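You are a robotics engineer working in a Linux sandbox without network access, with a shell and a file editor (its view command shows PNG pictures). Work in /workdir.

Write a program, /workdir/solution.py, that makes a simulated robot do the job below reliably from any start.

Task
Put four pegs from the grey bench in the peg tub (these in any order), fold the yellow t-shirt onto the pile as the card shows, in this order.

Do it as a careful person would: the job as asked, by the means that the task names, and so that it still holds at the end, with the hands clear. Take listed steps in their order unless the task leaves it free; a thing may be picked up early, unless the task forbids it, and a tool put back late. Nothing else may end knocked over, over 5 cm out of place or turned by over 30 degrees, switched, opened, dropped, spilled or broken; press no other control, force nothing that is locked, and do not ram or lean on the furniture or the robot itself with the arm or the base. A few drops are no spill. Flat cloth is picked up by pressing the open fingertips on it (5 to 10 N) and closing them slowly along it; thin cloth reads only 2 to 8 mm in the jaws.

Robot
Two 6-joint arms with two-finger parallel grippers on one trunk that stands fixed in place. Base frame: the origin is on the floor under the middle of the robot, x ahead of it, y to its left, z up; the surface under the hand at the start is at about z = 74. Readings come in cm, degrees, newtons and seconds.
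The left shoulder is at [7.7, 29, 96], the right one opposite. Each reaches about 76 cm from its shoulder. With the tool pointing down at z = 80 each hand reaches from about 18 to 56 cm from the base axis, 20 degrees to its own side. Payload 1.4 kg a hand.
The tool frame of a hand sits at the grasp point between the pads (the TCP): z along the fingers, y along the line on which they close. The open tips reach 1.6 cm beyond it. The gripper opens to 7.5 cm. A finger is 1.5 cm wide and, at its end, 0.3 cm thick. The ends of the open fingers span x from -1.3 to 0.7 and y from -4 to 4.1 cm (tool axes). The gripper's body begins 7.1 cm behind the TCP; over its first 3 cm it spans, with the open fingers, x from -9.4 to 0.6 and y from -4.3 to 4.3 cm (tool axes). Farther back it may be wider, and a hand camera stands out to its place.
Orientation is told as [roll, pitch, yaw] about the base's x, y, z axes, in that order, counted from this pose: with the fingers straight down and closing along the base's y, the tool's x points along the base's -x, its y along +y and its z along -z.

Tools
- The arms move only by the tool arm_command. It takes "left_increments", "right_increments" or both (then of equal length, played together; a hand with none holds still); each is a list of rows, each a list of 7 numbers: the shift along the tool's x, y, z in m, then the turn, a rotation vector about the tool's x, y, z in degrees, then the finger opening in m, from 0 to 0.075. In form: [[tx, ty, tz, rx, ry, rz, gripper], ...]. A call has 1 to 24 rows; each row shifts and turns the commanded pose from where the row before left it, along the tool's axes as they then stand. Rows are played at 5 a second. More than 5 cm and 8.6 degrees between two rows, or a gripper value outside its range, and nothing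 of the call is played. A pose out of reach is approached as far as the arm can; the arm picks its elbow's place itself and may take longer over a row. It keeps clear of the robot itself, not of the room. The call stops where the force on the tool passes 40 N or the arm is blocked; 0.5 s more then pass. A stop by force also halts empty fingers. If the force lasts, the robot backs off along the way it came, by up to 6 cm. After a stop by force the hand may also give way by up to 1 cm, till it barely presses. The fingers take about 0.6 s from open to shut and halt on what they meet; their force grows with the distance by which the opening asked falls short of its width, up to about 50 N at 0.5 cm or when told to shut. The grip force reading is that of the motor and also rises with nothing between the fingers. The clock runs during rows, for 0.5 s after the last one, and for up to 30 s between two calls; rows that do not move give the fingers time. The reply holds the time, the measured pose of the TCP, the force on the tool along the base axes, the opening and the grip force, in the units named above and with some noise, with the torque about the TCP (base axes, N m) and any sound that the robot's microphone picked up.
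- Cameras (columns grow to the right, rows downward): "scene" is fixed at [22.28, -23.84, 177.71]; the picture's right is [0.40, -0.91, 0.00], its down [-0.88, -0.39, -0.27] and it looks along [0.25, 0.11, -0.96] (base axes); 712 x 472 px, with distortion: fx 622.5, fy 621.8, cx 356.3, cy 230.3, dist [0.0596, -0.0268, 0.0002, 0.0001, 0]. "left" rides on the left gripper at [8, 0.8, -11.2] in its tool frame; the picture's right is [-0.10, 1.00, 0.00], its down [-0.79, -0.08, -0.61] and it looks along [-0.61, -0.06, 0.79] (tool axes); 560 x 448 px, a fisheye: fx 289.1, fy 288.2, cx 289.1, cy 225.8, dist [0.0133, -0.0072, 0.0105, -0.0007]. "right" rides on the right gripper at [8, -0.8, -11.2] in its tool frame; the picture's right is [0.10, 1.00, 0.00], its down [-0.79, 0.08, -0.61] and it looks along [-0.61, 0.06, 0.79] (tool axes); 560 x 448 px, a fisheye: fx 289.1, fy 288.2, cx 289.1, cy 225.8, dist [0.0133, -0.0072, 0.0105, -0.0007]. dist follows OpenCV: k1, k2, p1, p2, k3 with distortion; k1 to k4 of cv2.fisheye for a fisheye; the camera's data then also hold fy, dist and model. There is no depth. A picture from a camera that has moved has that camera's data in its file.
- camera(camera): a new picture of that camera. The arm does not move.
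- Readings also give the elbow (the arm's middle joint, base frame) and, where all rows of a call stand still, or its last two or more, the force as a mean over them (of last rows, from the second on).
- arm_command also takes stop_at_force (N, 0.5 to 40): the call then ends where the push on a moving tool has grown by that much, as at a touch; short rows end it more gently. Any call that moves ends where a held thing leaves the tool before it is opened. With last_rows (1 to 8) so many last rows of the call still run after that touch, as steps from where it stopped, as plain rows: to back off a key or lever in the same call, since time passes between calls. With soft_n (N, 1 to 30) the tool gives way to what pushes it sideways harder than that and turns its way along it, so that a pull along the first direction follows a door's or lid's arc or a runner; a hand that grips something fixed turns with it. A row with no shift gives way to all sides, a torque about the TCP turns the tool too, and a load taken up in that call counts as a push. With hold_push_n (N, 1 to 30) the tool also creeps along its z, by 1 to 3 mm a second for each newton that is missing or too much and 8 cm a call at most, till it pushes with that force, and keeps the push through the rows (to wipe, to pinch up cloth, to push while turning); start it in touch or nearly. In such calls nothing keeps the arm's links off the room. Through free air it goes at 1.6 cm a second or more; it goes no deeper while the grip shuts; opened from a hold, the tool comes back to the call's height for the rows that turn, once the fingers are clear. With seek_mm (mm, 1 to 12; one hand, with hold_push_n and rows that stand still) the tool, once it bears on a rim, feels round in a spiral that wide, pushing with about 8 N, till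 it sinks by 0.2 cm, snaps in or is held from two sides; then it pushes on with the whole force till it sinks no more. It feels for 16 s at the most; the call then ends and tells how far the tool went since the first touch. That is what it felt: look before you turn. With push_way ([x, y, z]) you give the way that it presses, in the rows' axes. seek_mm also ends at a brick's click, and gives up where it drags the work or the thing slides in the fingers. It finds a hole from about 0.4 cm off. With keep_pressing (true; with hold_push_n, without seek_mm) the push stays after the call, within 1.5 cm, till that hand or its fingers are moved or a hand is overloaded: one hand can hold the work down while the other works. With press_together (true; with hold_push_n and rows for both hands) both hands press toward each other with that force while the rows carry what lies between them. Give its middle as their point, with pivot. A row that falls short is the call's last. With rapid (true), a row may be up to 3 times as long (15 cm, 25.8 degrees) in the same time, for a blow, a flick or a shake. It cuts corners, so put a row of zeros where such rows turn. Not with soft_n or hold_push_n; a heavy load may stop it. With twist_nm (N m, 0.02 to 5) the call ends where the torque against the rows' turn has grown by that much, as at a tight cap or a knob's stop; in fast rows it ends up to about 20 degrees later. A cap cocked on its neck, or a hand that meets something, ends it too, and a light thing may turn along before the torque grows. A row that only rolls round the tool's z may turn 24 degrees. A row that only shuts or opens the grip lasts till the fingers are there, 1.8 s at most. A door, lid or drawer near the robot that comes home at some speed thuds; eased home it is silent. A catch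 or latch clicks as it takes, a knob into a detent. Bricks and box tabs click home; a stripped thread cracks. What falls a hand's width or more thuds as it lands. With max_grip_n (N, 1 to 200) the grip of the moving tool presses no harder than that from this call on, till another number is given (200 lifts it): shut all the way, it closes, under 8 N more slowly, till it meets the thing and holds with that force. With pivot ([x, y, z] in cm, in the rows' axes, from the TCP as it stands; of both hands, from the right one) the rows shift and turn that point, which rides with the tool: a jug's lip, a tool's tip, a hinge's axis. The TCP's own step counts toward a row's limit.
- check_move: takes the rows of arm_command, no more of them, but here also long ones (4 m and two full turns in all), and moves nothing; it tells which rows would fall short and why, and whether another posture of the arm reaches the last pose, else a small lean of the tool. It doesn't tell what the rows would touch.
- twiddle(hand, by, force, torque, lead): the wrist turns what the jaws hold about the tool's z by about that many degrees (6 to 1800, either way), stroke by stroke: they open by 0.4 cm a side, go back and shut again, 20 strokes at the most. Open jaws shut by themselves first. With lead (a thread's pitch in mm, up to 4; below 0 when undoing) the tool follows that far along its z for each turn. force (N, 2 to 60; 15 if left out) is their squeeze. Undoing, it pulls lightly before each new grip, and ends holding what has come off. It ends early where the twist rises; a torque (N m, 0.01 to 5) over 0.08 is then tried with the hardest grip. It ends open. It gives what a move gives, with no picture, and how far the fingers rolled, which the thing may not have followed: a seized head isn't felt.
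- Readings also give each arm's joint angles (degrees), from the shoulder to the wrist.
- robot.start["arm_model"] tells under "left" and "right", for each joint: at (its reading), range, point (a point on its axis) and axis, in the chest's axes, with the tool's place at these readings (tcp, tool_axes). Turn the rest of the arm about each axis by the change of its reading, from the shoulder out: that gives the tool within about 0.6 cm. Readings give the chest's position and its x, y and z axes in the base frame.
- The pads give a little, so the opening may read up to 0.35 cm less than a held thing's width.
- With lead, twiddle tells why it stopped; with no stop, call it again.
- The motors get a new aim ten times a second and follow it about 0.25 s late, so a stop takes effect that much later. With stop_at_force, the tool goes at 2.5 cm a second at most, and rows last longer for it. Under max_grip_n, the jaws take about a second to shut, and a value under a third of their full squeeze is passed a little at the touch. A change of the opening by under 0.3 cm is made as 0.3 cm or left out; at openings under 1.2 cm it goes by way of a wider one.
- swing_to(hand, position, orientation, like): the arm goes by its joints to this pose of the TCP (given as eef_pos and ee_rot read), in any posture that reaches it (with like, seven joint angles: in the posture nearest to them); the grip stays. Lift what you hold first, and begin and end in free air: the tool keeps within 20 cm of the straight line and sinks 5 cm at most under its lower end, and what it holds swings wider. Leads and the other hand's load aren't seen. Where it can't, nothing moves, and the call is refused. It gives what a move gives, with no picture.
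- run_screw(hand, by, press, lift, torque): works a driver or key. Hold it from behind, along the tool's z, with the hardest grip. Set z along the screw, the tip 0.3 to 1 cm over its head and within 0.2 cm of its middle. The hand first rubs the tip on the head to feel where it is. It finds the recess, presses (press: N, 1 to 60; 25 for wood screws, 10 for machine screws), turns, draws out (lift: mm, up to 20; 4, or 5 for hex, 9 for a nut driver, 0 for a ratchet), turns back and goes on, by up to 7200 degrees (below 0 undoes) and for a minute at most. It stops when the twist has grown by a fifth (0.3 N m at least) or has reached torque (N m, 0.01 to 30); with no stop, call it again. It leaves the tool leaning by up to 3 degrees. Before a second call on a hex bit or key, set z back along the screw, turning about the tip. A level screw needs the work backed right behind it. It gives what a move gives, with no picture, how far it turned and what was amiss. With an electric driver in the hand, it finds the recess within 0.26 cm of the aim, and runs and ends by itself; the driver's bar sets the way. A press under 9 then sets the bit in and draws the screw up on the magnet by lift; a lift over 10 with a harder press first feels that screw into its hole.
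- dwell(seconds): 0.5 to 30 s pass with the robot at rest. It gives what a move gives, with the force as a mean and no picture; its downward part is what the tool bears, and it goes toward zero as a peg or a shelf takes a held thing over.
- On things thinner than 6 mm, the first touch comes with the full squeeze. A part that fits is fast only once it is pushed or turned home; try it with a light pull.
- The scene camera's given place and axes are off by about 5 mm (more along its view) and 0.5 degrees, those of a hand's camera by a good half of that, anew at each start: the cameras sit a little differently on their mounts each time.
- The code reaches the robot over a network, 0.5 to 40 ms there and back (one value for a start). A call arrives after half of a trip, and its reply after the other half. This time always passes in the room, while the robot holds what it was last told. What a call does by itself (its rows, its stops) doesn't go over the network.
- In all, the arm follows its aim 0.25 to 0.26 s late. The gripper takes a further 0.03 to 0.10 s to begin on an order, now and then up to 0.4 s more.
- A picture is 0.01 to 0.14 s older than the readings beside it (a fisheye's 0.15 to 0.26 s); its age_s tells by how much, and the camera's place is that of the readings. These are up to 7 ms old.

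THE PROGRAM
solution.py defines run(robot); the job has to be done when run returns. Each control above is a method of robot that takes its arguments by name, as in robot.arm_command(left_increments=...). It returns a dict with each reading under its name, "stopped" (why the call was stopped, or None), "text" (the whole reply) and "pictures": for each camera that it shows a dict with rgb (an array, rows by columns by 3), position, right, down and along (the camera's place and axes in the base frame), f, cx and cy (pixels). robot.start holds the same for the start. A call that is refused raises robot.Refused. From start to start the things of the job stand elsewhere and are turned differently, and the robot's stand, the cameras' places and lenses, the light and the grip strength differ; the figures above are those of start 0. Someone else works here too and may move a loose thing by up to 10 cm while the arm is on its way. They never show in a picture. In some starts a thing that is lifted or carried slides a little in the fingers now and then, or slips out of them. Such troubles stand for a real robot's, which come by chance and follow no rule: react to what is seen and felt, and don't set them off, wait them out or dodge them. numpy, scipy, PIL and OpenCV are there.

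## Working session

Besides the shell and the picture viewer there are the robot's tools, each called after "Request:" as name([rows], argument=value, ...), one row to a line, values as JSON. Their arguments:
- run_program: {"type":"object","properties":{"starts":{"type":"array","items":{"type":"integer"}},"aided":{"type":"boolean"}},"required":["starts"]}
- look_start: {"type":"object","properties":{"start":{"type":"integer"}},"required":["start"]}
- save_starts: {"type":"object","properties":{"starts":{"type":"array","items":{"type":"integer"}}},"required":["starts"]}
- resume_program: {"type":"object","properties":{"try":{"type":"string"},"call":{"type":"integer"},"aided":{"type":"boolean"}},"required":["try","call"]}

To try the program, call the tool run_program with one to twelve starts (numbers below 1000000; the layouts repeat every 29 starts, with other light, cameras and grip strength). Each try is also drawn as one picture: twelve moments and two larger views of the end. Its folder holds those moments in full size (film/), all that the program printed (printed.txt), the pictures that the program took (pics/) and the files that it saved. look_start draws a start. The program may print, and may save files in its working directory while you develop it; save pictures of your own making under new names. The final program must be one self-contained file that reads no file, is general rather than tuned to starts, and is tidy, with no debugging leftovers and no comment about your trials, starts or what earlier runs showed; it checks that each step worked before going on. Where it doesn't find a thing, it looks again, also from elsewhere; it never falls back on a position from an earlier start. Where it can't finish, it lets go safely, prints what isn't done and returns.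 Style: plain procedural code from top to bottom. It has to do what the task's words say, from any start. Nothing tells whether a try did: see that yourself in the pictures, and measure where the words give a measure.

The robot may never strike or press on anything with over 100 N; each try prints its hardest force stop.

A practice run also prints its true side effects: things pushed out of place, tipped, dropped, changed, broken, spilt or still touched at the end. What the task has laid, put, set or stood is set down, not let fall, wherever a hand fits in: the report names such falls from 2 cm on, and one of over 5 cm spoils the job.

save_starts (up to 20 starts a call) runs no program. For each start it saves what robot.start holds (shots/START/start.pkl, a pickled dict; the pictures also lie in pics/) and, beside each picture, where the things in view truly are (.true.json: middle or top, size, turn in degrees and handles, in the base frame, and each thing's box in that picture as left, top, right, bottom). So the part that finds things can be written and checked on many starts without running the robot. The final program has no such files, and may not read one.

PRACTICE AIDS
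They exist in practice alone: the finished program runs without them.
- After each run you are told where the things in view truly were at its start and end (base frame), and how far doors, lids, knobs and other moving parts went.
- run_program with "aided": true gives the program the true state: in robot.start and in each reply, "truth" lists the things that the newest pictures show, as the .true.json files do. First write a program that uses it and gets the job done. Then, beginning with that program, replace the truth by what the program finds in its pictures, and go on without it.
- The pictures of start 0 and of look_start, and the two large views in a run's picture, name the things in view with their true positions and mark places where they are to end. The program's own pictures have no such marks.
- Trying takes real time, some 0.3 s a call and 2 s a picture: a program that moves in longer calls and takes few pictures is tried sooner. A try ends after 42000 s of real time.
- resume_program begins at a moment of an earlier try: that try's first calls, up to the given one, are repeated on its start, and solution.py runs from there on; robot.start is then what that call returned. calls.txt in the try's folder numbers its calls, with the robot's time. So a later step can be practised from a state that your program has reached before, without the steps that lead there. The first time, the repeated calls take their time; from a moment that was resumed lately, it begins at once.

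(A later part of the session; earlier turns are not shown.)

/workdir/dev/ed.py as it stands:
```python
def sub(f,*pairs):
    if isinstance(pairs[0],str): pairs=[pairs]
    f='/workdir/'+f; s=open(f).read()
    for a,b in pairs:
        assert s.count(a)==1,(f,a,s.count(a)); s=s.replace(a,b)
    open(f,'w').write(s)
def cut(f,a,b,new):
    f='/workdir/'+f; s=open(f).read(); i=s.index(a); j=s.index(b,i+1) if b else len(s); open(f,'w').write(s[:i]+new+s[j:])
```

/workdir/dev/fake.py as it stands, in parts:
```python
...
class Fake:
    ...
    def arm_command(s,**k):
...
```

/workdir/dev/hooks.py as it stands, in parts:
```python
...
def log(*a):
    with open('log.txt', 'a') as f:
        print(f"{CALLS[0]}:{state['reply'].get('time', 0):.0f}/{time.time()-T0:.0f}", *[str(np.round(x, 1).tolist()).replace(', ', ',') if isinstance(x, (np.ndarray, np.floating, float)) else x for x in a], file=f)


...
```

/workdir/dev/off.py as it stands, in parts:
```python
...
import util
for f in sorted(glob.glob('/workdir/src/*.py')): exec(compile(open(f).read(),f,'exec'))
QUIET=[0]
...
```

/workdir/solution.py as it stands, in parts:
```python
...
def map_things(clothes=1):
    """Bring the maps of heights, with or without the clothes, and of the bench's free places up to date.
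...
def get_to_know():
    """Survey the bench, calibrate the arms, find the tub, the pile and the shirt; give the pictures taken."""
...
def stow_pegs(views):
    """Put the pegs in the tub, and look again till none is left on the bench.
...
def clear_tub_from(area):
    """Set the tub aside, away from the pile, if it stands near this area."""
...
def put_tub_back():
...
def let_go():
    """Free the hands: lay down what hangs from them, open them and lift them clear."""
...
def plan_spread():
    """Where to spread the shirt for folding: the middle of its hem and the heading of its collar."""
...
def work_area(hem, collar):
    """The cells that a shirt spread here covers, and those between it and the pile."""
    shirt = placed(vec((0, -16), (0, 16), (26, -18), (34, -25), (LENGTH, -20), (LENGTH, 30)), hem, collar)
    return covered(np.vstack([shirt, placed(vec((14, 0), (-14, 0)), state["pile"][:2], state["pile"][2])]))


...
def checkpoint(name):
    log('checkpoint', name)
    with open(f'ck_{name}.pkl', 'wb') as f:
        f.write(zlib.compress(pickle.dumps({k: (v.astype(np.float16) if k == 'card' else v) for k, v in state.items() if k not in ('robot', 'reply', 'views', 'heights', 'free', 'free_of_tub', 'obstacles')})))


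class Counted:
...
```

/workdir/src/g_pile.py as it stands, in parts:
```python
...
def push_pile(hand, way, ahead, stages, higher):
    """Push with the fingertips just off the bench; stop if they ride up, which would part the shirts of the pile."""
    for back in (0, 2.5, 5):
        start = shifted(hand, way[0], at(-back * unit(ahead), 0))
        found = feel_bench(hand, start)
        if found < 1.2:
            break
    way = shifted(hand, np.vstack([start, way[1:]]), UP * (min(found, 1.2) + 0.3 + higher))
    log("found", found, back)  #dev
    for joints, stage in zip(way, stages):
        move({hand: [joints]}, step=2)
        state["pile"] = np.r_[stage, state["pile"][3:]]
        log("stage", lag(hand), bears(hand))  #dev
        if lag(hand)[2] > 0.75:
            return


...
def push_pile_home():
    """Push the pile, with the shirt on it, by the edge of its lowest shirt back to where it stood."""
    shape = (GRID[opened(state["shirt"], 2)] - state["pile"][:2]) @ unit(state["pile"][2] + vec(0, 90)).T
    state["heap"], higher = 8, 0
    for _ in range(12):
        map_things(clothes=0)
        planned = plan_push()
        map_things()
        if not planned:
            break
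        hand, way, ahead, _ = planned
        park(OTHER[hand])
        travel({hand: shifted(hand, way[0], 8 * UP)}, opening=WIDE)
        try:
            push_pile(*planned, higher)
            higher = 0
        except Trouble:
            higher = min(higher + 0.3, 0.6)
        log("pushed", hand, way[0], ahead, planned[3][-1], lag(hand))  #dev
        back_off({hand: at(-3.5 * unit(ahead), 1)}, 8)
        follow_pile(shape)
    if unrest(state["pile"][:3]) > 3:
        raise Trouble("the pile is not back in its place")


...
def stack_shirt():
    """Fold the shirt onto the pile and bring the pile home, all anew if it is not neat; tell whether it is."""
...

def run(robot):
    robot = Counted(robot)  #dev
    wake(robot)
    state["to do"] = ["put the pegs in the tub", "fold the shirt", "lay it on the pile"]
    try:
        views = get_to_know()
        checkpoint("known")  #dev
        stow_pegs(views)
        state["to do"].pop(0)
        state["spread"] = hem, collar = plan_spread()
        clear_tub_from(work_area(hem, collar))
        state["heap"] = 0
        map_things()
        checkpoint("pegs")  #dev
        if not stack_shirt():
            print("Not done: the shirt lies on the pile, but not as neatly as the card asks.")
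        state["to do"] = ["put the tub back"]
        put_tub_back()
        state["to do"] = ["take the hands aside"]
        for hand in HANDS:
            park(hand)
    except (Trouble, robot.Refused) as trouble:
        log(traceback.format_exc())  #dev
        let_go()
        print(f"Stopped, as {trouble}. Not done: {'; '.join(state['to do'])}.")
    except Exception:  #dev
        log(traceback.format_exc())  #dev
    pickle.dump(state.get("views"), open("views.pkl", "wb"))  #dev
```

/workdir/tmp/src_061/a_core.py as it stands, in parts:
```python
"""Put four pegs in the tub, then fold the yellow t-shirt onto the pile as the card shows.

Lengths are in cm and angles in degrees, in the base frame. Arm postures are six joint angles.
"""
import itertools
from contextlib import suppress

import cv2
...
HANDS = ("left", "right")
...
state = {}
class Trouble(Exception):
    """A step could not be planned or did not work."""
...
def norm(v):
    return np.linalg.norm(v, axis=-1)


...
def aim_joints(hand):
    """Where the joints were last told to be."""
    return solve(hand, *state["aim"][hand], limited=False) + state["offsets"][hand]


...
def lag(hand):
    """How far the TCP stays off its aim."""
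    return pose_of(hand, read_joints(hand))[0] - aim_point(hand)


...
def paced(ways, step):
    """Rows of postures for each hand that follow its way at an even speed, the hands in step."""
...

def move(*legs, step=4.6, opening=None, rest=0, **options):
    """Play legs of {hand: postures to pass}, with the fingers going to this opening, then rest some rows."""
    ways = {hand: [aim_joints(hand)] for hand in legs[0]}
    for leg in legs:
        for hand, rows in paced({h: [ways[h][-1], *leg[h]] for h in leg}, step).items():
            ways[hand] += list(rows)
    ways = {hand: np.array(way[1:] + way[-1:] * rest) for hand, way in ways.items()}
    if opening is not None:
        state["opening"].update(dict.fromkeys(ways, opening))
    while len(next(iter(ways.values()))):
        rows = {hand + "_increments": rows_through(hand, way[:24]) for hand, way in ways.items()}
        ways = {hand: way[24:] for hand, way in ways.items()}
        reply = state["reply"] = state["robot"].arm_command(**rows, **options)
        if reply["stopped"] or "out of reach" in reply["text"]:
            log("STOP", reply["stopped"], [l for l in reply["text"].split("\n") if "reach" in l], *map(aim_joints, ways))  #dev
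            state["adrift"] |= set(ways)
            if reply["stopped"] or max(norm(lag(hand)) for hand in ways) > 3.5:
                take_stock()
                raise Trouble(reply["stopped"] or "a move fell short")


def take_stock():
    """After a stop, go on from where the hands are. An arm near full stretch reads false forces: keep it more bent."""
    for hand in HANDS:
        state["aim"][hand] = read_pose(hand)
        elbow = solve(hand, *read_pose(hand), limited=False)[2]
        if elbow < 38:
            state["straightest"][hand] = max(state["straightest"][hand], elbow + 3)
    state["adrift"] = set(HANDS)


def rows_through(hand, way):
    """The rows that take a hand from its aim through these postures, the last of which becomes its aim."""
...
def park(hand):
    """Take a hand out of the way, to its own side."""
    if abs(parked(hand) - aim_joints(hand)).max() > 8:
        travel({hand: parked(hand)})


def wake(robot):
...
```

```bash
cd /workdir && cat src/b_sight.py src/d_pegs.py
```

```text
# ---------------------------------------------------------------- seeing

def frame_of(picture):
    return np.stack([picture["right"], picture["down"], picture["along"]], 1)


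def snapshot(hand):
    """A picture from a hand once it has come to rest, with the motor angles at which it was taken."""
    for _ in range(8):
        before = read_pose(hand)[0]
        state["reply"] = state["robot"].dwell(seconds=0.5)
        if norm(read_pose(hand)[0] - before) < 0.08:
            break
    if norm(lag(hand)) > 1.8:
        log("lagging", hand, lag(hand), aim_joints(hand), read_joints(hand))  #dev
        state["adrift"].add(hand)
    reply = state["robot"].camera(camera=hand)
    state["truth"] = reply.get("truth")  #dev
    picture = reply["pictures"][hand]
    place, frame = state["mount"][hand]
    axes = frame_of(picture) @ frame.T
    motors = solve(hand, picture["position"] - axes @ place, axes, limited=False)
    hidden = SHUT_FINGERS if width(hand) < 1.2 else OPEN_FINGERS
    view = dict(picture, hand=hand, motors=motors, hidden=hidden, other=read_joints(OTHER[hand]))
    state.setdefault("views", []).append(dict(view, rgb=None, truth=state["truth"], ncall=CALLS[0]))  #dev
    return view


def lens(view):
    """Where the camera truly was, and its axes."""
    hand = view["hand"]
    tcp, axes = pose_of(hand, view["motors"] + state["offsets"][hand])
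    place, frame = state["mount"][hand]
    return tcp + axes @ place, axes @ frame @ turned(state["skew"][hand])


def pixels(view, points):
    place, frame = lens(view)
    local = (points - place) @ frame
    side = norm(local[..., :2]) + 1e-9
    angle = np.minimum(np.arctan2(side, local[..., 2]), 1.3)
    spread = angle * np.polyval([*view["dist"][::-1], 1], angle ** 2)
    return local[..., :2] * (spread / side)[..., None] * (view["f"], view["fy"]) + (view["cx"], view["cy"])


def clear_field(view):
    """The part of a picture that shows the room and not the robot."""
    clear = np.zeros(view["rgb"].shape[:2], np.uint8)
    cv2.circle(clear, (int(view["cx"]), int(view["cy"])), int(view["f"] * 1.04), 1, -1)
    cv2.fillPoly(clear, [view["hidden"]], 0)
    middles = balls(OTHER[view["hand"]], view["other"])
    for pixel, size in zip(pixels(view, middles), (BALL_RADII + 3) / norm(middles - lens(view)[0])):
        cv2.circle(clear, tuple(pixel.astype(int).tolist()), int(min(size, 1) * view["f"]), 0, -1)
    return cv2.erode(clear, np.ones((5, 5)), borderValue=0)


def is_grey(colours):
    red, green, blue = np.moveaxis(colours, -1, 0)
    return (abs(red - blue) < 0.11) & (abs(red - green) < 0.075)


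def top_view(view, z):
    """A picture laid on the grid at this height, and how well each cell is seen.

    The colours are logarithms, with the bench at zero. Highlights are stretched, as the camera clips them.
    """
    place = lens(view)[0]
    points = at(GRID, z)
    where = pixels(view, points).astype(np.float32)
    colours = cv2.remap(view["rgb"].astype(np.float32), where, None, cv2.INTER_LINEAR)
    colours = np.log(colours + 8 * np.maximum(colours - 244, 0) + 4)
    colours = cv2.GaussianBlur(colours, (0, 0), 0.6) - state["tint"][view["hand"]]
    over_plate = place + (points - place) * (place[2] - PLATE[2]) / (place[2] - z)
    seen = (cv2.remap(clear_field(view), where, None, cv2.INTER_NEAREST) > 0) & ~on_plate(over_plate)
    distance = norm(points - place)
    quality = seen * (place[2] - z) / distance * (30 / np.maximum(distance, 30)) ** 2
    grey = colours[is_grey(colours) & (quality > 0.15), 1]
    return colours - (np.percentile(grey, 40) if len(grey) else np.log(130)), quality


def mosaic(views, z):
    """One top view made of the best parts of several pictures."""
    colours, quality = top_view(views[0], z)
    for view in views[1:]:
        more, better = top_view(view, z)
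        colours = np.where((better > quality)[..., None], more, colours)
        quality = np.maximum(quality, better)
    return colours, quality


def coloured(colours, name):
    red, green, blue = np.moveaxis(colours, -1, 0)
    if name == "red":
        return (red - green > 0.7) & (red - blue > 0.7)
    if name == "yellow":
        return (green - blue > 0.5) & (red > green) & (red - green < 0.6)
    if name == "green":
        return (green - red > 0.25) & (green > blue - 0.05)
    if name == "wood":
        return (red - blue > 0.26) & (red - green < 0.5) & (red > -0.7)
    return is_grey(colours) & (abs(green) < 0.3)


def outline(mask):
    contours = cv2.findContours(mask.astype(np.uint8), cv2.RETR_EXTERNAL, cv2.CHAIN_APPROX_NONE)[0]
    columns, rows = max(contours, key=len)[:, 0].T
    return GRID[rows, columns]


def covered(corners):
    """The cells inside the convex outline of these points."""
    rows, columns = cell(corners)
    hull = cv2.convexHull(np.stack([columns, rows], 1).astype(np.int32))
    return cv2.fillPoly(np.zeros(GRID_X.shape, np.uint8), [hull], 1) > 0


def box_of(mask):
    """Middle, heading of the long side, length and breadth of the smallest rectangle round a mask."""
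    middle, sides, angle = cv2.minAreaRect(outline(mask).astype(np.float32))
    return vec(*middle), angle + 90 * (sides[1] > sides[0]), max(sides) + CELL, min(sides) + CELL


def rim_of(mask, near=0.5, far=2.0):
    """The cells just round a mask."""
    return depth(mask).clip(-far, -near) == depth(mask)


def whole(mask, quality):
    return quality[rim_of(mask, 0, 0.6)].min() > 0.05


def find_tub(view):
    """The middle of the red tub, if this picture shows all of it."""
    colours, quality = top_view(view, TUB_SEEN)
    for patch in patches(closed(coloured(colours, "red") & (quality > 0), 3), 55)[:1]:
        inside = depth(covered(outline(patch)))
        if 4.3 < inside.max() < 7 and whole(patch, quality):
            return GRID[inside > inside.max() - 0.3].mean(0)


def find_sail(view, z=PILE_SEEN):
    """The top shirt of the pile and the middle of the white sail printed on it, if this picture shows the sail."""
    colours, quality = top_view(view, z)
    for patch in patches(coloured(colours, "green") & (quality > 0), 120):
        top = opened(ndimage.binary_fill_holes(closed(patch, 2.5)), 1)
        sail = (depth(top) > 0.5) & (colours[..., 0] > 0.1) & (abs(colours[..., 0] - colours[..., 2]) < 0.2)
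        if top.sum() * CELL ** 2 < 600 and 18 < sail.sum() * CELL ** 2 < 65 and whole(closed(sail, 1), quality):
            return top, GRID[sail].mean(0)


def slab_of(points):
    """Middle and heading of a patch, and how far its length and breadth are off a peg's."""
    spreads, ways = np.linalg.eigh(np.cov(points.T))
    return points.mean(0), heading(ways[:, 1]), abs(np.sqrt(12 * spreads) - (2.0, 7.9))


def find_pegs(view, pairs=False):
    """Middle and heading of each peg that lies on the bench in this picture: by itself, or else against another."""
    colours, quality = top_view(view, PEG_SEEN)
    pegs = []
    cloth = depth(state["shirt"] if pairs else opened(coloured(colours, "yellow"), 1.2)) > -0.5
    for patch in patches(closed(coloured(colours, "wood") & ~cloth & (quality > 0), 0.4), 26 if pairs else 6):
        if patch.sum() * CELL ** 2 > (55 if pairs else 26) or not whole(patch, quality):
            continue
        points = GRID[patch]
        slabs = [slab_of(points)]
        if pairs:
            along = points @ unit(np.arange(0, 180, 10)).T
            halves = [half for share in (44, 50, 56) for half in (along > np.percentile(along, share, axis=0)).T]
            slabs = min(([slab_of(points[half]), slab_of(points[~half])] for half in halves),
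                        key=lambda pair: norm(np.r_[pair[0][2], pair[1][2]]))
        bare = (is_grey(colours) | cloth & (not pairs))[rim_of(patch)].mean()
        if bare > (0.75 if pairs else 0.55) and all((off < (1.3, 1.6)).all() for _, _, off in slabs):
            pegs += [(middle, angle) for middle, angle, _ in slabs]
    return pegs


def viewpoint(hand, target, height, roll=0.0, least_tilt=0.0):
    """A posture with the TCP at this height whose camera has the target in its clear field."""
    facing = bearing(hand, target)
    axes = tool(facing + roll, np.arange(least_tilt, 71, 5.0), facing)
    sight, place = axes @ vec(-0.2, 0, 0.98), axes @ state["mount"][hand][0]
    joints = solve(hand, at(target, BENCH) - sight * (BENCH - height - place[:, 2:]) / sight[:, 2:] - place, axes)
    joints = joints[leeway(hand, joints) > 2]
    return joints[0] if len(joints) else None


def look_from(hand, joints):
    travel({hand: joints}, opening=0, rest=2)
    return snapshot(hand)


# ---------------------------------------------------------------- getting to know the bench and the arms

def learn_tint(views):
    """Take the bench round the tub and the shirt for grey."""
    found = []
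    for view in views:
        colours, quality = top_view(view, BENCH)
        for patch in patches((coloured(colours, "red") | coloured(colours, "yellow")) & (quality > 0.12), 50):
            found.append(np.median(colours[rim_of(patch, 2, 8) & (quality > 0)], 0))
    found = [tint - tint[1] for tint in found if abs(tint - tint[1]).max() < 0.27]
    if found:
        state["tint"][views[0]["hand"]] += np.median(found, 0)
    return bool(found)


def sight_lines(views):
    """Match the pegs, the tub and the sail between pictures: their places, and each picture's rays to them."""
    sightings = []
    for view in views:
        tub, sail = find_tub(view), find_sail(view)
        points = [at(middle, PEG_SEEN) for middle, _ in find_pegs(view)]
        points += [] if tub is None else [at(tub, TUB_SEEN)]
        sightings.append((view, np.reshape(points, (-1, 3)), None if sail is None else at(sail[1], PILE_SEEN)))
    sails = [sail for _, _, sail in sightings if sail is not None]
    counts = np.array([len(points) for _, points, _ in sightings])
    if (counts > 1).sum() < 4 or not sails:
        raise Trouble("the pegs, the tub and the pile were not seen well enough")
    marks = sightings[np.where(counts > 5, 0, counts).argmax()][1]
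    lines = []
    for view, points, sail in sightings:
        matches = [] if sail is None else [(sail, len(marks))]
        if len(points) > 1:
            shifts = (marks[:, None] - points).reshape(-1, 3) * (1, 1, 0)
            misses = norm((marks[:, None] - points - shifts[:, None, None]) * (1, 1, 9))
            misses = misses[(misses.min(1).clip(0, 3).sum(1) + 0.1 * norm(shifts)).argmin()]
            matches += [(point, miss.argmin()) for point, miss in zip(points, misses.T) if miss.min() < 2.5]
        if matches:
            place, frame = lens(view)
            lines.append((view, (np.array([m[0] for m in matches]) - place) @ frame, [m[1] for m in matches]))
    return np.vstack([marks, np.median(sails, 0)]), lines


def calibrate(views):
    """Find the errors of the joints and cameras that make all pictures agree; give the sail's place."""
    marks, lines = sight_lines(views)
    blur = np.where(marks[:, 2] == TUB_SEEN, 0.018, 0.008)
    usual = np.r_[0, TUCKED]

    def misfit(guess):
        for hand, errors in zip(HANDS, guess[:18].reshape(2, 9)):
            state["offsets"][hand], state["skew"][hand] = errors[:6].copy(), errors[6:].copy()
        places = guess[18:].reshape(-1, 3)
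        misses = [guess[:18] / np.tile([2.5] * 6 + [0.5, 0.2, 0.2], 2),
                  (places - marks)[:, 2] / np.where(marks[:, 2] == PEG_SEEN, 0.02, 0.5)]
        misses += [(pose_of(hand, usual + state["offsets"][hand])[0] - pose_of(hand, usual)[0]) / 0.7 for hand in HANDS]
        for view, rays, which in lines:
            place, frame = lens(view)
            rays = rays @ frame.T
            miss = place + rays * (places[which, 2:] - place[2]) / rays[:, 2:] - places[which]
            miss = miss[:, :2] / (blur[which] * norm(rays) ** 2 / -rays[:, 2])[:, None]
            misses.append((miss / (1 + norm(miss)[:, None] ** 2 / 6) ** 0.4).ravel())
        return np.concatenate(misses)

    fit = optimize.least_squares(misfit, np.r_[np.zeros(18), marks.ravel()], max_nfev=40)
    log("calibrated", len(lines), np.median(abs(misfit(fit.x))), fit.x[:18], fit.x[-3:])  #dev
    misfit(fit.x)
    for hand in HANDS:
        state["straightest"][hand] += 1.4 * np.clip(state["offsets"][hand][1:4].sum(), 0, 9)
    return fit.x[-3:]


# ---------------------------------------------------------------- the pegs and their tub

def drop_ways(hand, held, axes, yaw, count, shift=(0, 1.1), solver=tilted):
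    """Postures over the tub and in it that lay the peg level, for grips with the TCP this far from under the peg."""
    facing = bearing(hand, state["tub"])
    spot = at(placed(vec(shift) * (1, (-1) ** count), state["tub"], facing)[0], BENCH + (1.7 if count else 0.8))
    spin = turned(UP * (facing - yaw)[..., None])
    tcp = spot + (spin @ held[..., None])[..., 0]
    return np.stack([solver(hand, tcp + height * UP, spin @ axes) for height in (5, 0)], -2)


def grip_places(pegs):
    """The three best places for the pads on the first of these pegs, clear of the others, and their costs."""
    (peg, angle), *others = pegs
    shift, aside = choices((0, 1.3, -1.3, 2.4, -2.4), (0, 0.7, -0.7))
    pads = placed(np.stack([shift, aside], 1), peg, angle)
    cost = 6 * abs(shift) + 15 * abs(aside)
    tips = placed(np.stack(choices((-0.7, 0.7), (-2, 2)), 1), pads, angle)
    for other in others:
        spine = placed(np.stack(choices(np.linspace(-3.2, 3.2, 9), 0), 1), *other)
        cost += 40 * short_of(norm(tips[:, :, None] - spine).min((1, 2)), 1.6)
    best = np.argsort(cost)[:3]
    return pads[best], cost[best]


def plan_peg(hand, pegs, count):
    """The cost of the best grip on the first peg, postures over and at it, the opening, and the grip for drop_ways."""
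    peg, angle = pegs[0]
    flip, twist, lean, side, which = choices((0, 180), (0, 15, -15, 30, -30, 45, -45), np.arange(-48, 49, 4),
                                             (0, 10, -10, 20, -20), range(3))
    pads, cost = (values[which.astype(int)] for values in grip_places(pegs))
    yaw = angle + flip + twist
    axes = turned(at(unit(yaw), 0) * side[:, None]) @ tool(yaw, lean)
    opening = PEG_OPENING + 0.05 * abs(twist)
    tcp = at(pads - axes[:, :2, 2], BENCH + 0.3 + tip_drop(axes, opening))
    held = tcp - at(peg + ((pads - peg) @ unit(angle + 90))[:, None] * unit(angle + 90), BENCH)
    ways = np.concatenate([np.stack([solve(hand, tcp + height * UP, axes) for height in (4, 0)], 1),
                           drop_ways(hand, held, axes, yaw, count, solver=solve)], 1)
    on_cloth = np.max([depth(state["shirt"])[cell(pads + way * unit(yaw + 90))] for way in (-2, 2)], 0)
    cost += 0.6 * abs(twist) + 0.3 * abs(lean) + 1.2 * abs(side) + 10 * np.clip(on_cloth + 1, 0, 2)
    cost += 15 * short_of(headroom(hand, ways).min(1), 0.5) + 0.5 * short_of(ways[..., 2], 45).max(1)
    best = np.nan_to_num(cost, nan=np.inf).argmin()
    return np.nan_to_num(cost[best], nan=np.inf), ways[best, :2], opening[best], (held[best], axes[best], yaw[best])


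def pegs_near(place):
    """A finder for the peg that lies at a place, followed by the others in view."""
    def find(view):
        pegs = sorted(find_pegs(view) + find_pegs(view, pairs=True), key=lambda peg: norm(peg[0] - place))
        return pegs if pegs and norm(pegs[0][0] - place) < 3 else None
    return find


def inspect_peg(peg, count):
    """The hand for a peg seen from afar, and the pegs that it sees from close by, this one first; else None."""
    hand = min(HANDS, key=lambda hand: plan_peg(hand, [peg], count)[0] - 20 * (hand == state.get("peg_hand")))
    state["peg_hand"] = hand
    with suppress(Trouble):
        return hand, seek(hand, pegs_near(peg[0]), peg[0], "a peg")


def stow_peg(hand, pegs, count):
    """Take the first of these pegs and lay it in the tub, which holds so many already."""
    cost, (over, down), opening, held = plan_peg(hand, pegs, count)
    log("peg", hand, *pegs[0], cost, [t["centre"] for t in true("peg") if norm(t["centre"][:2] - pegs[0][0]) < 3])  #dev
    if cost > 190:
        raise Trouble("a peg is out of reach")
    travel({hand: over}, opening=opening)
    move({hand: [down]}, step=2, rest=1)
    grip([hand], 0)
    if width(hand) < 1.0:
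        grip([hand], opening)
        press({hand: shifted(hand, down, -1.1 * UP)}, 0.9)
        down = shifted(hand, aim_joints(hand), UP)
        move({hand: [down]})
        grip([hand], 0)
    log("took", width(hand), lag(hand))  #dev
    if not 1.0 < width(hand) < 3.6:
        raise Trouble("a peg was missed")
    move({hand: [over]})
    try:
        state["tub"] = seek(hand, find_tub, state["tub"], "the tub")
        log("tub", state["tub"], width(hand), [t["centre"] for t in true("peg tub")])  #dev
        map_things()
        above, inside = drop_ways(hand, *held, count)
        if width(hand) < 1.0 or np.isnan([above, inside]).any():
            raise Trouble("a peg could not be brought to the tub")
        travel({hand: above})
    except Trouble:
        if width(hand) > 1.0:
            travel({hand: over})
            move({hand: [down]}, step=2)
        raise
    for shift in ((0, -1.1), (-1.2, 0), (1.2, 0), (0, 2.2), None):
        move({hand: [inside]}, step=2, rest=2)
        log("drop", lag(hand))  #dev
        if lag(hand)[2] < 1.2 or shift is None:
            break
        ways = drop_ways(hand, *held, count, shift)
        if not np.isnan(ways).any():
            move({hand: [above]}, {hand: ways[:1]})
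            above, inside = ways
    move({hand: [shifted(hand, inside, UP * max(lag(hand)[2] - 0.4, 0))]})
    grip([hand], width(hand) + 0.9, rest=1)
    move({hand: [above]}, step=3)


def loose_pegs(views, pairs=False, times=2):
    """The pegs that these pictures show on the bench at least so many times, those seen most often first."""
    seen = [peg for view in views for peg in find_pegs(view, pairs) if state["free_of_tub"][cell(peg[0])] > -1]
    pegs = []
    while seen:
        groups = [[other for other in seen if norm(other[0] - peg[0]) < 2] for peg in seen]
        best = max(range(len(seen)), key=lambda k: len(groups[k]))
        if len(groups[best]) >= times:
            pegs.append(seen[best])
        seen = [peg for peg in seen if norm(peg[0] - seen[best][0]) >= 2]
    return pegs


def stow_pegs(views):
    """Put the pegs in the tub, and look again till none is left on the bench.

    A peg that is let go over the tub counts, also after a stop; if it missed the tub, it is found on the bench again.
    """
    count, confirmed = 0, True
    for again in range(7):
        pegs = loose_pegs(views)
        if count < PEGS and not (pegs and confirmed):
            pegs = loose_pegs(views, pairs=True) or loose_pegs(views, times=1)
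        log("pegs", count, *[peg[0] for peg in pegs])  #dev
        confirmed = False
        for peg in pegs:
            found = inspect_peg(peg, count)
            if found:
                confirmed = True
                try:
                    stow_peg(*found, count)
                    count += 1
                except Trouble as trouble:
                    log("trouble", trouble)  #dev
                    count += int(norm(aim_point(found[0])[:2] - state["tub"]) < TUB_RADIUS)
                    let_go()
        if count >= PEGS and not confirmed:
            return
        tub = state["tub"]
        views = sweep("left", (25, -10, -45)) + sweep("right", (50, 15, -20) if again % 2 else (35, 0))
        views += views_of(nearest_hand(tub), tub, ((100, 0, 0), (100, 60, 0)))
    raise Trouble("not all four pegs are in the tub")


def plan_slide(hand, goal):
    """Postures that hold the tub by its rim on its way to this place: on the bench, just off it, and over it."""
    round_by, flip, side, lean = choices(np.arange(0, 360, 15), (90, -90), (0, 10, 20), np.arange(-48, 49, 6))
    axes = turned(at(unit(round_by + 90), 0) * side[:, None]) @ tool(round_by + flip, lean)
    rim = at((TUB_RADIUS - 0.3) * unit(round_by), BENCH + TUB_HEIGHT - 1.2) - 0.5 * axes[..., 2]
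    tcp = at(np.linspace(state["tub"], goal, 5), 0) + rim[:, None]
    ways = np.stack([solve(hand, tcp + height * UP, axes[:, None]) for height in (0, 0.7, 5)], 1)
    able = ~np.isnan(ways).any((1, 2, 3))
    cost = (0.5 * abs(lean) + abs(side - 6) + np.clip(40 - ways[..., 2], 0, None).max((1, 2)))[able]
    cost[headroom(hand, ways[able]).min((1, 2)) < 0.3] = np.inf
    return ways[able][cost.argmin()] if np.isfinite(cost).any() else None


def slide_tub(goals, costs):
    """Take the tub by its rim to the cheapest of these places that it can go to."""
    room = np.minimum(state["free_of_tub"], -depth(state["shirt"]))[cell(np.linspace(state["tub"], goals, 12, axis=1))]
    clear = room.min(1) > min(room[0, 0], TUB_RADIUS + 1) - 1
    options = [(costs[k] + 0.1 * far, hand, goals[k]) for k in np.flatnonzero(clear) for hand in HANDS
               for far in [max(norm(place - BASE[hand][:2]) for place in (goals[k], state["tub"]))] if far < 71]
    for _, hand, goal in sorted(options, key=lambda option: option[0])[:40]:
        if plan_slide(hand, goal) is not None:
            state["tub"] = seek(hand, find_tub, state["tub"], "the tub")
            ways = plan_slide(hand, goal)
            if ways is not None:
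                break
    else:
        raise Trouble("the tub has no free way")
    down, carried, over = ways
    travel({hand: over[0]}, opening=3.2)
    move({hand: down[:1]}, step=2, rest=1)
    grip([hand], 0, rest=2, max_grip_n=20)
    log("rim", hand, width(hand), state["tub"], goal, down[0])  #dev
    try:
        move({hand: carried[:1]}, {hand: carried[1:]}, {hand: [(down[-1] + carried[-1]) / 2]}, step=2.5, rest=1)
    finally:
        grip([hand], 2, rest=1, max_grip_n=200)
        state["tub"] = state["tub"] + (aim_point(hand) - pose_of(hand, down[0])[0])[:2]
        rise([hand], 6)
        map_things()
        state["tub"] = seek(hand, find_tub, state["tub"], "the tub")
        map_things()


def clear_tub_from(area):
    """Set the tub aside, away from the pile, if it stands near this area."""
    away = -depth(area)
    far = np.min([norm(GRID - BASE[hand][:2]) for hand in HANDS], 0)
    cost = 0.1 * norm(GRID - state["home"]) - 0.15 * norm(GRID - state["pile"][:2]) - np.minimum(away, 20)
    cost += 0.6 * short_of(-far, -60) + 2 * short_of(-far, -67) + short_of(far, 28)
    cost += 1.5 * short_of(away, TUB_RADIUS + 6)
    goals = GRID[::4, ::4][state["free_of_tub"][::4, ::4] > TUB_RADIUS + 1.5]
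    for _ in range(2):
        better = goals[cost[cell(goals)] < cost[cell(state["tub"])] - 3]
        if away[cell(state["tub"])] > TUB_RADIUS + 7 or not len(better):
            return
        try:
            slide_tub(better, cost[cell(better)])
        except Trouble as trouble:
            log("trouble", trouble)  #dev
            return


def put_tub_back():
    goals = np.vstack([state["home"], GRID[::8, ::8][state["free_of_tub"][::8, ::8] > TUB_RADIUS + 1]])
    for attempt in range(5):
        state["tub"] = seek(nearest_hand(state["tub"]), find_tub, state["tub"], "the tub")
        off = norm(state["tub"] - state["home"])
        if off < 2.5 + 0.5 * attempt:
            return
        better = goals[norm(goals - state["home"]) < off - 1]
        slide_tub(better, norm(better - state["home"]))
    raise Trouble("the tub is not back in its place")
```

```bash
cd /workdir && python3 - <<'E'
import glob,re,numpy as np
P=[];S=[]
for f in sorted(glob.glob('runs/0[56]*_start*/log.txt')):
    last=''
    for l in open(f):
        w=l.split()
        if len(w)<2: continue
        if w[1]=='checkpoint': last=w[2]
        if w[1]=='out' and len(w)==4 and w[2][0]=='[':
            v=eval(w[2])+eval(w[3]); (P if last=='hem' else S).append((max(v),f[5:-8],last,v))
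for n,X in(('packet',P),('stack',S)):
    print(n,len(X),np.percentile([x[0] for x in X],(25,50,75,90,95)))
    for x in sorted(X,reverse=True)[:9]: print('  ',*x)
E
cat dev/fake.py | head -70; wc -l src/*.py; grep -n "#dev" src/*.py | grep -v " log(" | cut -c1-140
```

```text
packet 30 [1.125 1.25  1.475 1.51  1.655]
   1.7 053_start280 hem [0.7, 1.0, 0.8, 1.7]
   1.7 053_start275 hem [1.7, 0.8, 1.0, 0.7]
   1.6 053_start279 hem [1.6, 1.1, 0.9, 1.1]
   1.5 061_start1008 hem [0.7, 0.7, 1.5, 0.4]
   1.5 061_start1003 hem [0.5, 1.0, 1.5, 0.4]
   1.5 053_start284 hem [1.2, 1.0, 1.5, 0.5]
   1.5 053_start276 hem [0.8, 0.5, 1.5, 0.5]
   1.5 053_start266 hem [0.8, 1.5, 0.8, 0.8]
   1.4 061_start1010 hem [1.2, 0.5, 0.6, 1.4]
stack 49 [1.2  1.3  1.5  1.8  1.96]
   2.3 053_start266 home [2.3, 0.7, 0.8, 1.1]
   2.0 053_start276 home [0.9, 0.7, 2.0, 1.2]
   2.0 053_start261 home [2.0, 0.4, 1.1, 1.2]
   1.9 053_start266 pile [0.9, 0.9, 1.9, 0.9]
   1.8 053_start275 pile [0.7, 0.5, 1.8, 0.7]
   1.8 053_start275 home [1.8, 0.5, 0.8, 0.5]
   1.8 053_start261 pile [1.4, 1.1, 1.8, 0.6]
   1.7 061_start1007 home [1.7, 0.7, 0.6, 0.6]
   1.7 053_start262 home [1.7, 0.7, 0.8, 1.1]
"""Dry run of solution.py against a kinematic stand-in with a painted bench, to catch coding errors."""
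import sys,os,pickle,importlib.util,numpy as np,cv2
sys.path.insert(0,'/workdir/dev')
import util
from scipy.spatial.transform import Rotation as Rot
spec=importlib.util.spec_from_file_location('sol','/workdir/solution.py'); S=importlib.util.module_from_spec(spec); spec.loader.exec_module(S)
D=np.diag([-1.,1,-1]); G=S.GRID
HALF=[(0,15.5),(27,15.5),(26,19),(34,24),(41,15.5),(44,5),(42,0)]; TEE=np.array(HALF+[(a,-b) for a,b in HALF[-2::-1]],float)
def poly(im,P,col):
    r,c=S.cell(P); cv2.fillPoly(im,[np.stack([c,r],1)],col)
def rect(a,b): return np.array([[a,b],[a,-b],[-a,-b],[-a,b]])/2
class Fake:
    class Refused(Exception): pass
    def __init__(s,i):
        s.start=pickle.load(open(f'/workdir/shots/{i}/start.pkl','rb')); T=util.truth(i); s.start['truth']=T; s.r=dict(s.start); s.t=0
        s.P={h:[np.array(s.r[h+'_eef_pos']),Rot.from_euler('xyz',s.r[h+'_ee_rot'],degrees=True).as_matrix()@D] for h in S.HANDS}
        s.mount={h:((s.start['pictures'][h]['position']-p)@R,R.T@S.frame_of(s.start['pictures'][h])) for h,(p,R) in s.P.items()}
        s.bench,s.card,s.pile,c=pickle.load(open(f'/workdir/tmp/map{i}.pkl','rb'))
        s.pegs=[[np.array(t['centre'][:2]),t['yaw']] for t in T if t['name']=='peg']; s.tub=np.array([t for t in T if t['name']=='peg tub'][0]['centre'][:2])
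        s.shirt=S.placed(np.array([[10,2],[4,10],[-8,8],[-10,-5],[2,-11.]]),c,0); s.held={}; s.from_={}; s.mask=None; s.on=None; s.n=0; s.print=None
        p=s.start['pictures']['left']; u,v=np.meshgrid(np.arange(560),np.arange(448)); s.rays={}
        for h in S.HANDS:
            p=s.start['pictures'][h]; a=(u-p['cx'])/p['f']; b=(v-p['cy'])/p['fy']; d=np.hypot(a,b)+1e-9; t=d.copy()
            for _ in range(4): t=d/np.polyval([*p['dist'][::-1],1],t*t)
            s.rays[h]=np.stack([np.sin(t)*a/d,np.sin(t)*b/d,np.cos(t)],-1)
    def reply(s):
        for h,(p,R) in s.P.items():
            q=p.copy(); q[2]=max(q[2],(77.5 if S.norm(p[:2]-s.pile[0])<10 else 74)+S.tip_drop(R,3.5))
            if len(s.held)==2:
                d=p-s.P[S.OTHER[h]][0]; q-=d/S.norm(d)*max(0,S.norm(d)-s.span)*0.4
            s.r[h+'_eef_pos']=list(map(float,q.round(2))); s.r[h+'_ee_rot']=list(map(float,Rot.from_matrix(R@D).as_euler('xyz',degrees=True)))
        s.r['time']=round(s.t,1); s.r['text']=''; s.r['stopped']=None; return dict(s.r)
    def arm_command(s,**k):
        let=[]; took=[]
        for h in S.HANDS:
            rows=k.get(h+'_increments')
            if rows is None: continue
            assert 1<=len(rows)<=24; m=3 if k.get('rapid') else 1
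            for r in rows:
                assert np.linalg.norm(r[:3])<=0.05*m and np.linalg.norm(r[3:6])<=8.6*m and 0<=r[6]<=0.075,r
                p,R=s.P[h]; s.P[h]=[p+R@np.array(r[:3])*100,R@Rot.from_rotvec(r[3:6],degrees=True).as_matrix()]
                q,Q=s.P[h]
                if max(p[2],q[2])<80.5 and S.norm(p[:2]-s.pile[0])<(13 if s.on else 6) and r[6]>0.07 and q[2]<p[2]+.5:
                    s.pile=[s.pile[0]+0.9*(q-p)[:2],s.pile[1]+0.8*S.wrap(S.heading(Q[:,1])-S.heading(R[:,1]))]
            p=s.P[h][0]; n=len(rows)
            if r[6]==0 and h not in s.held and p[2]<81 and s.r[h+'_width']>0:
                near=[k for k,g in enumerate(s.pegs) if S.norm(g[0]-p[:2])<3]
                if near: s.pegs.pop(near[0]); s.held[h]=('peg',1.6)
                elif S.norm(s.tub-p[:2])<7: s.held[h]=('tub',.3,s.tub-p[:2])
                else: s.held[h]=('cloth',.3); s.span=25 if s.n>=3 else 44; s.from_[h]=p[:2].copy()
            if r[6]>0 and h in s.held:
                what=s.held.pop(h)
                if what[0]=='tub': s.tub=p[:2]+what[2]
                if what[0]=='cloth': let.append(p[:2]); took.append(s.from_[h])
            s.r[h+'_width']=s.held[h][1] if h in s.held else r[6]*100
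            if len(rows)>5: s.way=s.P[h][0][:2]-s.last if hasattr(s,'last') else np.array([1.,0]); s.last=s.P[h][0][:2]
        if let and s.mask is not None:
            a,b=np.mean(took,0),np.mean(let,0)
            if S.norm(b-s.pile[0])<12 and len(let)==2: s.on=(0.8,-0.5); s.mask[:]=False
            else:
                u=(b-a)/S.norm(b-a); m=(a+b)/2+u*((1.2 if a[0]>52 else -0.5) if len(let)==1 else 0); d=(G-m)@u
                part=s.mask&(d<0)&(abs((G-a)@np.array([-u[1],u[0]]))<17)
                s.mask=S.closed((s.mask&~part)|part[S.cell(G-2*d[...,None]*u)],1)
        elif let:
            s.n+=1+(s.n==1); m=np.mean(let,0); a=S.heading(-s.way); s.print=None
            if len(let)==2: a=S.heading(let[0]-let[1])+90; a+=180*((S.unit(a)[0]>0)==(s.n>3))
            s.shirt=S.placed({1:np.array([[-2,0],[20,6],[46,0],[20,-6.]]),3:np.array([[-2,23],[4,15.5],[34,15.5],[34,-15.5],[4,-15.5],[-2,-23.]])}.get(s.n,TEE-(1.5,0)),m,a)
            if 0: s.print=S.placed(rect(3,10)+(11,0),m,a)
            if s.n>3 and len(let)==2:
                im=np.zeros(G.shape[:2],np.uint8); poly(im,s.shirt,1); s.mask=im>0
   497 src/a_core.py
   263 src/b_sight.py
   129 src/c_bench.py
   223 src/d_pegs.py
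   609 src/e_cloth.py
   197 src/f_fold.py
   412 src/g_pile.py
  2330 total
src/b_sight.py:18:    state["truth"] = reply.get("truth")  #dev
src/b_sight.py:25:    state.setdefault("views", []).append(dict(view, rgb=None, truth=state["truth"], ncall=CALLS[0]))  #dev
src/e_cloth.py:31:    keep(colours)  #dev
src/f_fold.py:181:        checkpoint("flat")  #dev
src/f_fold.py:184:            checkpoint("sides")  #dev
src/f_fold.py:189:            checkpoint("hem")  #dev
src/g_pile.py:188:    tell("slid")  #dev
src/g_pile.py:213:    tell("stack")  #dev
src/g_pile.py:363:        checkpoint("docked")  #dev
src/g_pile.py:372:        checkpoint("pile")  #dev
src/g_pile.py:376:            checkpoint("home")  #dev
src/g_pile.py:386:    robot = Counted(robot)  #dev
src/g_pile.py:391:        checkpoint("known")  #dev
src/g_pile.py:398:        checkpoint("pegs")  #dev
src/g_pile.py:410:    except Exception:  #dev
src/g_pile.py:412:    pickle.dump(state.get("views"), open("views.pkl", "wb"))  #dev
```

```bash
cd /workdir && python3 - <<'E'
import sys; sys.path.insert(0,'/workdir/dev')
from ed import *
cut('src/a_core.py','def move(','def take_stock','''def move(*legs, step=4.6, opening=None, rest=0, **options):
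    """Play legs of {hand: postures to pass}, with the fingers going to this opening, then rest some rows.

    A soft arm that only trails its aim may count as blocked: it then goes on from where it is.
    """
    ways = {hand: [aim_joints(hand)] for hand in legs[0]}
    for leg in legs:
        for hand, rows in paced({h: [ways[h][-1], *leg[h]] for h in leg}, step).items():
            ways[hand] += list(rows)
    ways = {hand: np.array(way[1:] + way[-1:] * rest) for hand, way in ways.items()}
    if opening is not None:
        state["opening"].update(dict.fromkeys(ways, opening))
    while any(map(len, ways.values())):
        rows = {hand + "_increments": rows_through(hand, way[:24]) for hand, way in ways.items()}
        ways = {hand: way[24:] for hand, way in ways.items()}
        reply = state["reply"] = state["robot"].arm_command(**rows, **options)
        if reply["stopped"] or "out of reach" in reply["text"]:
            log("STOP", reply["stopped"], [l for l in reply["text"].split("\\n") if "reach" in l], *map(aim_joints, ways))  #dev
            state["adrift"] |= set(ways)
            short = max(norm(lag(hand)) for hand in ways) > 3.5
            if short or reply["stopped"]:
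                take_stock()
                if short or "blocked" not in reply["stopped"]:
                    raise Trouble(reply["stopped"] or "a move fell short")
                if any(map(len, ways.values())):
                    ways = paced({hand: [aim_joints(hand), *way] for hand, way in ways.items()}, step)


''')
sub('src/g_pile.py',("(min(found, 1.2) + 0.3 + higher))","(min(found, 1.2) + 0.55 + higher))"),
 ("        move({hand: [joints]}, step=2)\n        state[\"pile\"]","        move({hand: [joints]}, step=1.4)\n        state[\"pile\"]"),
 ("higher = min(higher + 0.3, 0.6)","higher = min(higher + 0.2, 0.4)"))
E
grep -h -E "^[0-9:/]+ (found|stage|pushed|STOP stopped.*right)" runs/061_start10{00,03,08,10,05,07}/log.txt | python3 -c "
import sys,re
for l in sys.stdin:
    w=l.split()
    if w[1]=='found': print('\nf',w[2],end=' | ')
    elif w[1]=='stage': print(eval(w[2])[2],round(float(w[3])),end='; ')
    elif w[1]=='STOP': print('STOP',end=' ')
    else: print('sw',round(eval(w[3])[4]),'pitch',round(sum(eval(w[3])[1:4])),end='')
"
cat > dev/tidy.py <<'E'
import glob,re,ast
s=''.join(open(f).read() for f in sorted(glob.glob('/workdir/src/*.py')))
s='\n'.join(l for l in s.split('\n') if not l.endswith('#dev')).rstrip()+'\n'
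L=s.split('\n')
for i,l in enumerate(L):
    if l.strip().endswith('as trouble:'):
        ind=len(l)-len(l.lstrip()); j=i+1; body=''
        while j<len(L) and (len(L[j])-len(L[j].lstrip())>ind): body+=L[j]; j+=1
        if 'trouble' not in body: L[i]=l.replace(' as trouble','')
s='\n'.join(L); s=re.sub(r'\n{4,}','\n\n\n',s); ast.parse(s); open('/workdir/solution.py','w').write(s)
print(len(L),'lines; longest',max(map(len,L)))
E
echo; python3 dev/tidy.py; python3 -m pyflakes solution.py 2>&1 | head; grep -n -E "\blog\(|checkpoint|truth|pickle|#dev|open\(|time\." solution.py; grep -n -A2 "except " solution.py | cut -c1-110
```

```text
f -0.8 | -0.1 -2; -0.2 2; -0.2 0; -0.2 0; -0.2 -1; -0.2 0; sw 107 pitch 195
f -0.9 | -0.1 -1; -0.2 9; -0.4 28; STOP sw 109 pitch 191
f -0.9 | -0.3 -4; -0.2 0; -0.3 0; -0.3 0; -0.4 0; -0.3 0; sw 109 pitch 191
f -0.7 | -0.2 1; -0.2 -1; -0.2 3; -0.2 2; -0.3 0; -0.3 2; sw 112 pitch 181
f -0.8 | -0.1 -2; -0.1 5; STOP sw 136 pitch 181
f -0.8 | -0.0 -2; -0.1 -2; -0.1 -2; -0.1 -4; -0.0 0; 0.1 4; sw 136 pitch 177
f -0.4 | -0.1 -4; -0.2 -2; 0.1 2; 0.1 2; 0.1 2; 0.3 1; sw 111 pitch 186
f -0.4 | -0.1 -3; -0.1 -4; -0.1 -2; -0.1 -4; -0.1 -3; -0.1 -4; sw 110 pitch 189
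f -0.3 | -0.1 -3; -0.1 -2; -0.2 -1; STOP sw 135 pitch 191
f -0.4 | 0.0 -3; 0.3 1; 0.2 -1; 0.2 4; 0.3 6; 0.4 8; sw 135 pitch 169
f -0.7 | -0.2 0; -0.2 3; -0.3 -1; -0.3 0; -0.3 0; -0.1 0; sw 110 pitch 189
f -0.8 | 0.1 -3; 0.0 -1; 0.0 -3; 0.0 -2; 0.0 -2; 0.1 -2; sw 112 pitch 184
f -0.6 | -0.2 -2; -0.3 9; STOP sw 55 pitch 148
f -0.7 | 0.0 -4; -0.1 4; -0.1 3; -0.0 4; 0.1 4; 0.2 3; sw 55 pitch 148
f -0.4 | -0.0 -2; -0.0 -3; -0.1 -3; -0.1 -2; -0.2 -3; -0.2 -3; sw 107 pitch 194
f -0.6 | 0.0 -4; -0.1 -2; -0.0 3; -0.0 0; 0.0 0; 0.0 1; sw 111 pitch 186
f -0.7 | 0.0 -2; -0.0 -1; 0.1 2; 0.0 2; 0.1 2; 0.0 1; sw 112 pitch 181
f -0.9 | -0.0 -3; -0.1 -3; -0.1 1; 0.0 2; -0.0 2; 0.1 1; sw 111 pitch 188
f -1.0 | -0.0 -2; 0.0 -1; -0.1 0; 0.1 1; 0.0 1; -0.1 2; sw 111 pitch 185
f -1.1 | 0.0 -3; -0.1 -1; -0.0 2; -0.0 3; -0.0 2; 0.0 1; sw 112 pitch 181
2267 lines; longest 120
python3.13: No module named pyflakes
570:    colours = np.log(colours + 8 * np.maximum(colours - 244, 0) + 4)
577:    return colours - (np.percentile(grey, 40) if len(grey) else np.log(130)), quality
394:    except state["robot"].Refused:
395-        state["aim"][hand] = read_pose(hand)
396-
--
975:    except Trouble:
976-        if width(hand) > 1.0:
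977-            travel({hand: over})
--
1024:                except Trouble:
1025-                    count += int(norm(aim_point(found[0])[:2] - state["tub"]) < TUB_RADIUS)
1026-                    let_go()
--
1091:        except Trouble:
1092-            return
1093-
--
1231:        except Trouble:
1232-            wanted = {hand: 0.7 * wanted[hand] for hand in goals}
1233-            off = dict.fromkeys(goals, 0.6)
--
1394:        except Trouble:
1395-            continue
1396-
--
1688:        except Trouble:
1689-            state["held"] = np.zeros((0, 2))
1690-            lays.append("none")
--
1773:        except Trouble:
1774-            release([hand])
1775-        see_shirt()
--
1877:        except Trouble:
1878-            let_go()
1879-    raise Trouble("the shirt could not be folded")
--
2060:    except Trouble:
2061-        shift = shift / 2
2062-    rise([hand], 6)
--
2211:        except Trouble:
2212-            higher = min(higher + 0.2, 0.4)
2213-        back_off({hand: at(-3.5 * unit(ahead), 1)}, 8)
--
2232:        except Trouble:
2233-            if last:
2234-                raise
--
2264:    except (Trouble, robot.Refused) as trouble:
2265-        let_go()
2266-        print(f"Stopped, as {trouble}. Not done: {'; '.join(state['to do'])}.")
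```

```bash
cd /workdir && python3 - <<'E'
import sys; sys.path.insert(0,'/workdir/dev')
from ed import *
cut('src/g_pile.py','def run(robot)',None,'''def run(robot):
    robot = Counted(robot)  #dev
    wake(robot)
    state["to do"], tidying = ["put the pegs in the tub", "fold the shirt", "lay it on the pile"], []
    try:
        stow_pegs(get_to_know())
        state["to do"].pop(0)
        state["spread"] = hem, collar = plan_spread()
        tidying = ["put the tub back", "take the hands aside"]
        clear_tub_from(work_area(hem, collar))
        state["heap"] = 0
        map_things()
        checkpoint("pegs")  #dev
        if not stack_shirt():
            print("Not done: the shirt lies on the pile, but not as neatly as the card asks.")
        state["to do"] = []
        put_tub_back()
        tidying.pop(0)
        for hand in HANDS:
            park(hand)
    except (Trouble, robot.Refused, IndexError, ValueError) as trouble:
        log(traceback.format_exc())  #dev
        let_go()
        print(f"Stopped, as {trouble}. Not done: {'; '.join(state['to do'] + tidying)}.")
    pickle.dump(state.get("views"), open("views.pkl", "wb"))  #dev
''')
sub('src/a_core.py',('''as the card shows.

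''','''as the card shows.

The hands' cameras survey the bench and calibrate the arms. The pegs are stowed and the tub is set aside. The shirt is
laid out again and again till it lies flat and face down; its sides and then its hem are folded in. The pile is drawn to
where both hands reach it, the shirt is turned over onto it, and the pile and the tub go back to their places.

'''))
E
python3 dev/tidy.py; python3 - <<'E'
import ast,re,builtins,symtable
s=open('/workdir/solution.py').read(); t=ast.parse(s)
top=set()
for n in t.body:
    if isinstance(n,(ast.FunctionDef,ast.ClassDef)): top.add(n.name)
    elif isinstance(n,ast.Assign): top|={x.id for g in n.targets for x in ast.walk(g) if isinstance(x,ast.Name)}
    elif isinstance(n,(ast.Import,ast.ImportFrom)): top|={a.asname or a.name for a in n.names}
loads={x.id for x in ast.walk(t) if isinstance(x,ast.Name) and isinstance(x.ctx,ast.Load)}
print('unused top',top-loads)
for f in t.body:
    if isinstance(f,ast.FunctionDef):
        st={x.id for x in ast.walk(f) if isinstance(x,ast.Name) and isinstance(x.ctx,ast.Store)}|{a.arg for x in ast.walk(f) if isinstance(x,ast.arguments) for a in x.args+x.kwonlyargs+[y for y in (x.vararg,x.kwarg) if y]}|{x.name for x in ast.walk(f) if isinstance(x,(ast.FunctionDef,ast.ExceptHandler)) and x is not f and x.name}
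        ld={x.id for x in ast.walk(f) if isinstance(x,ast.Name) and isinstance(x.ctx,ast.Load)}
        if st-ld-{'_'}: print(f.name,'unused',st-ld-{'_'})
        if ld-st-top-set(dir(builtins)): print(f.name,'UNDEFINED',ld-st-top-set(dir(builtins)))
keys=re.findall(r'state(?:\[|\.get\()["\']([\w ]+)',s)
print('keys once',[k for k in set(keys) if keys.count(k)<2 and k+'=' not in s])
E
sed -n '70,200p' dev/fake.py; grep -n "^ *#" solution.py | grep -v -- "-----" | cut -c1-150
```

```text
2271 lines; longest 120
unused top set()
see_shirt unused {'attempt'}
keys once []
                im=np.zeros(G.shape[:2],np.uint8); poly(im,s.shirt,1); s.mask=im>0
            if s.n>3 and abs(S.unit(a)[0])<.5: s.shirt=S.placed(rect(22,31)+(9.5,0),m,a)
        s.t+=n*0.2+0.5; return s.reply()
    def camera(s,camera):
        h=camera.replace('scene','left'); p,R=s.P[h]; pos=p+R@s.mount[h][0]; F=R@s.mount[h][1]; w=s.rays[h]@F.T; out=None
        for z in (74,75,76.2,77.5,79):
            im=np.zeros(G.shape[:2]+(3,),np.uint8)
            if z==74:
                im[:]=(130,105,90); im[s.bench]=125; im[s.card>0]=215
                if s.mask is None: poly(im,s.shirt,(190,150,50))
                else: im[s.mask]=(190,150,50)
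                if s.print is not None: poly(im,s.print,(70,90,150))
            if z==75:
                for c,a in s.pegs: poly(im,S.placed(rect(7.4,1.6),c,a),(190,155,120))
            if z==76.2: im[S.norm(G-s.tub)<5.6]=(160,35,30)
            if z==77.5: poly(im,S.placed(rect(22,18),*s.pile[:2]),(60,115,90)); poly(im,S.placed(rect(6,6)-(4,0),*s.pile[:2]),(200,200,200))
            if z==79 and s.on: poly(im,S.placed(rect(22,18)+s.on,*s.pile[:2]),(190,150,50))
            P=pos+w*((z-pos[2])/np.minimum(w[...,2],-1e-3))[...,None]
            v=cv2.remap(im,((75-P[...,1])*4).astype(np.float32),((100-P[...,0])*4).astype(np.float32),cv2.INTER_NEAREST)
            out=v if out is None else np.where(v.any(-1)[...,None],v,out)
        return {'pictures':{h:dict(s.start['pictures'][h],rgb=out,position=pos,right=F[:,0],down=F[:,1],along=F[:,2])},'truth':s.start['truth']}
    def swing_to(s,hand,position,orientation,like):
        s.P[hand]=[np.array(position),Rot.from_euler('xyz',orientation,degrees=True).as_matrix()@D]; return s.reply()
    def dwell(s,seconds): s.t+=seconds; return s.reply()
if __name__=='__main__':
    i=sys.argv[1]; os.makedirs(f'/workdir/tmp/f{i}',exist_ok=True); os.chdir(f'/workdir/tmp/f{i}'); open('log.txt','w')
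    f=Fake(int(i)); S.run(f); print(i,round(f.t))
51:# What the hand hides in the picture of its own camera.
56:# Top views of the bench are images on this grid: rows run toward the robot, columns to its right.
61:# Balls that cover the hand (tool frame) and the arm as they are, and as the robot keeps them off its other arm.
70:# Places and turns of the pile for which its way home is worked out, its rim, and how the hand may lean to push it.
```

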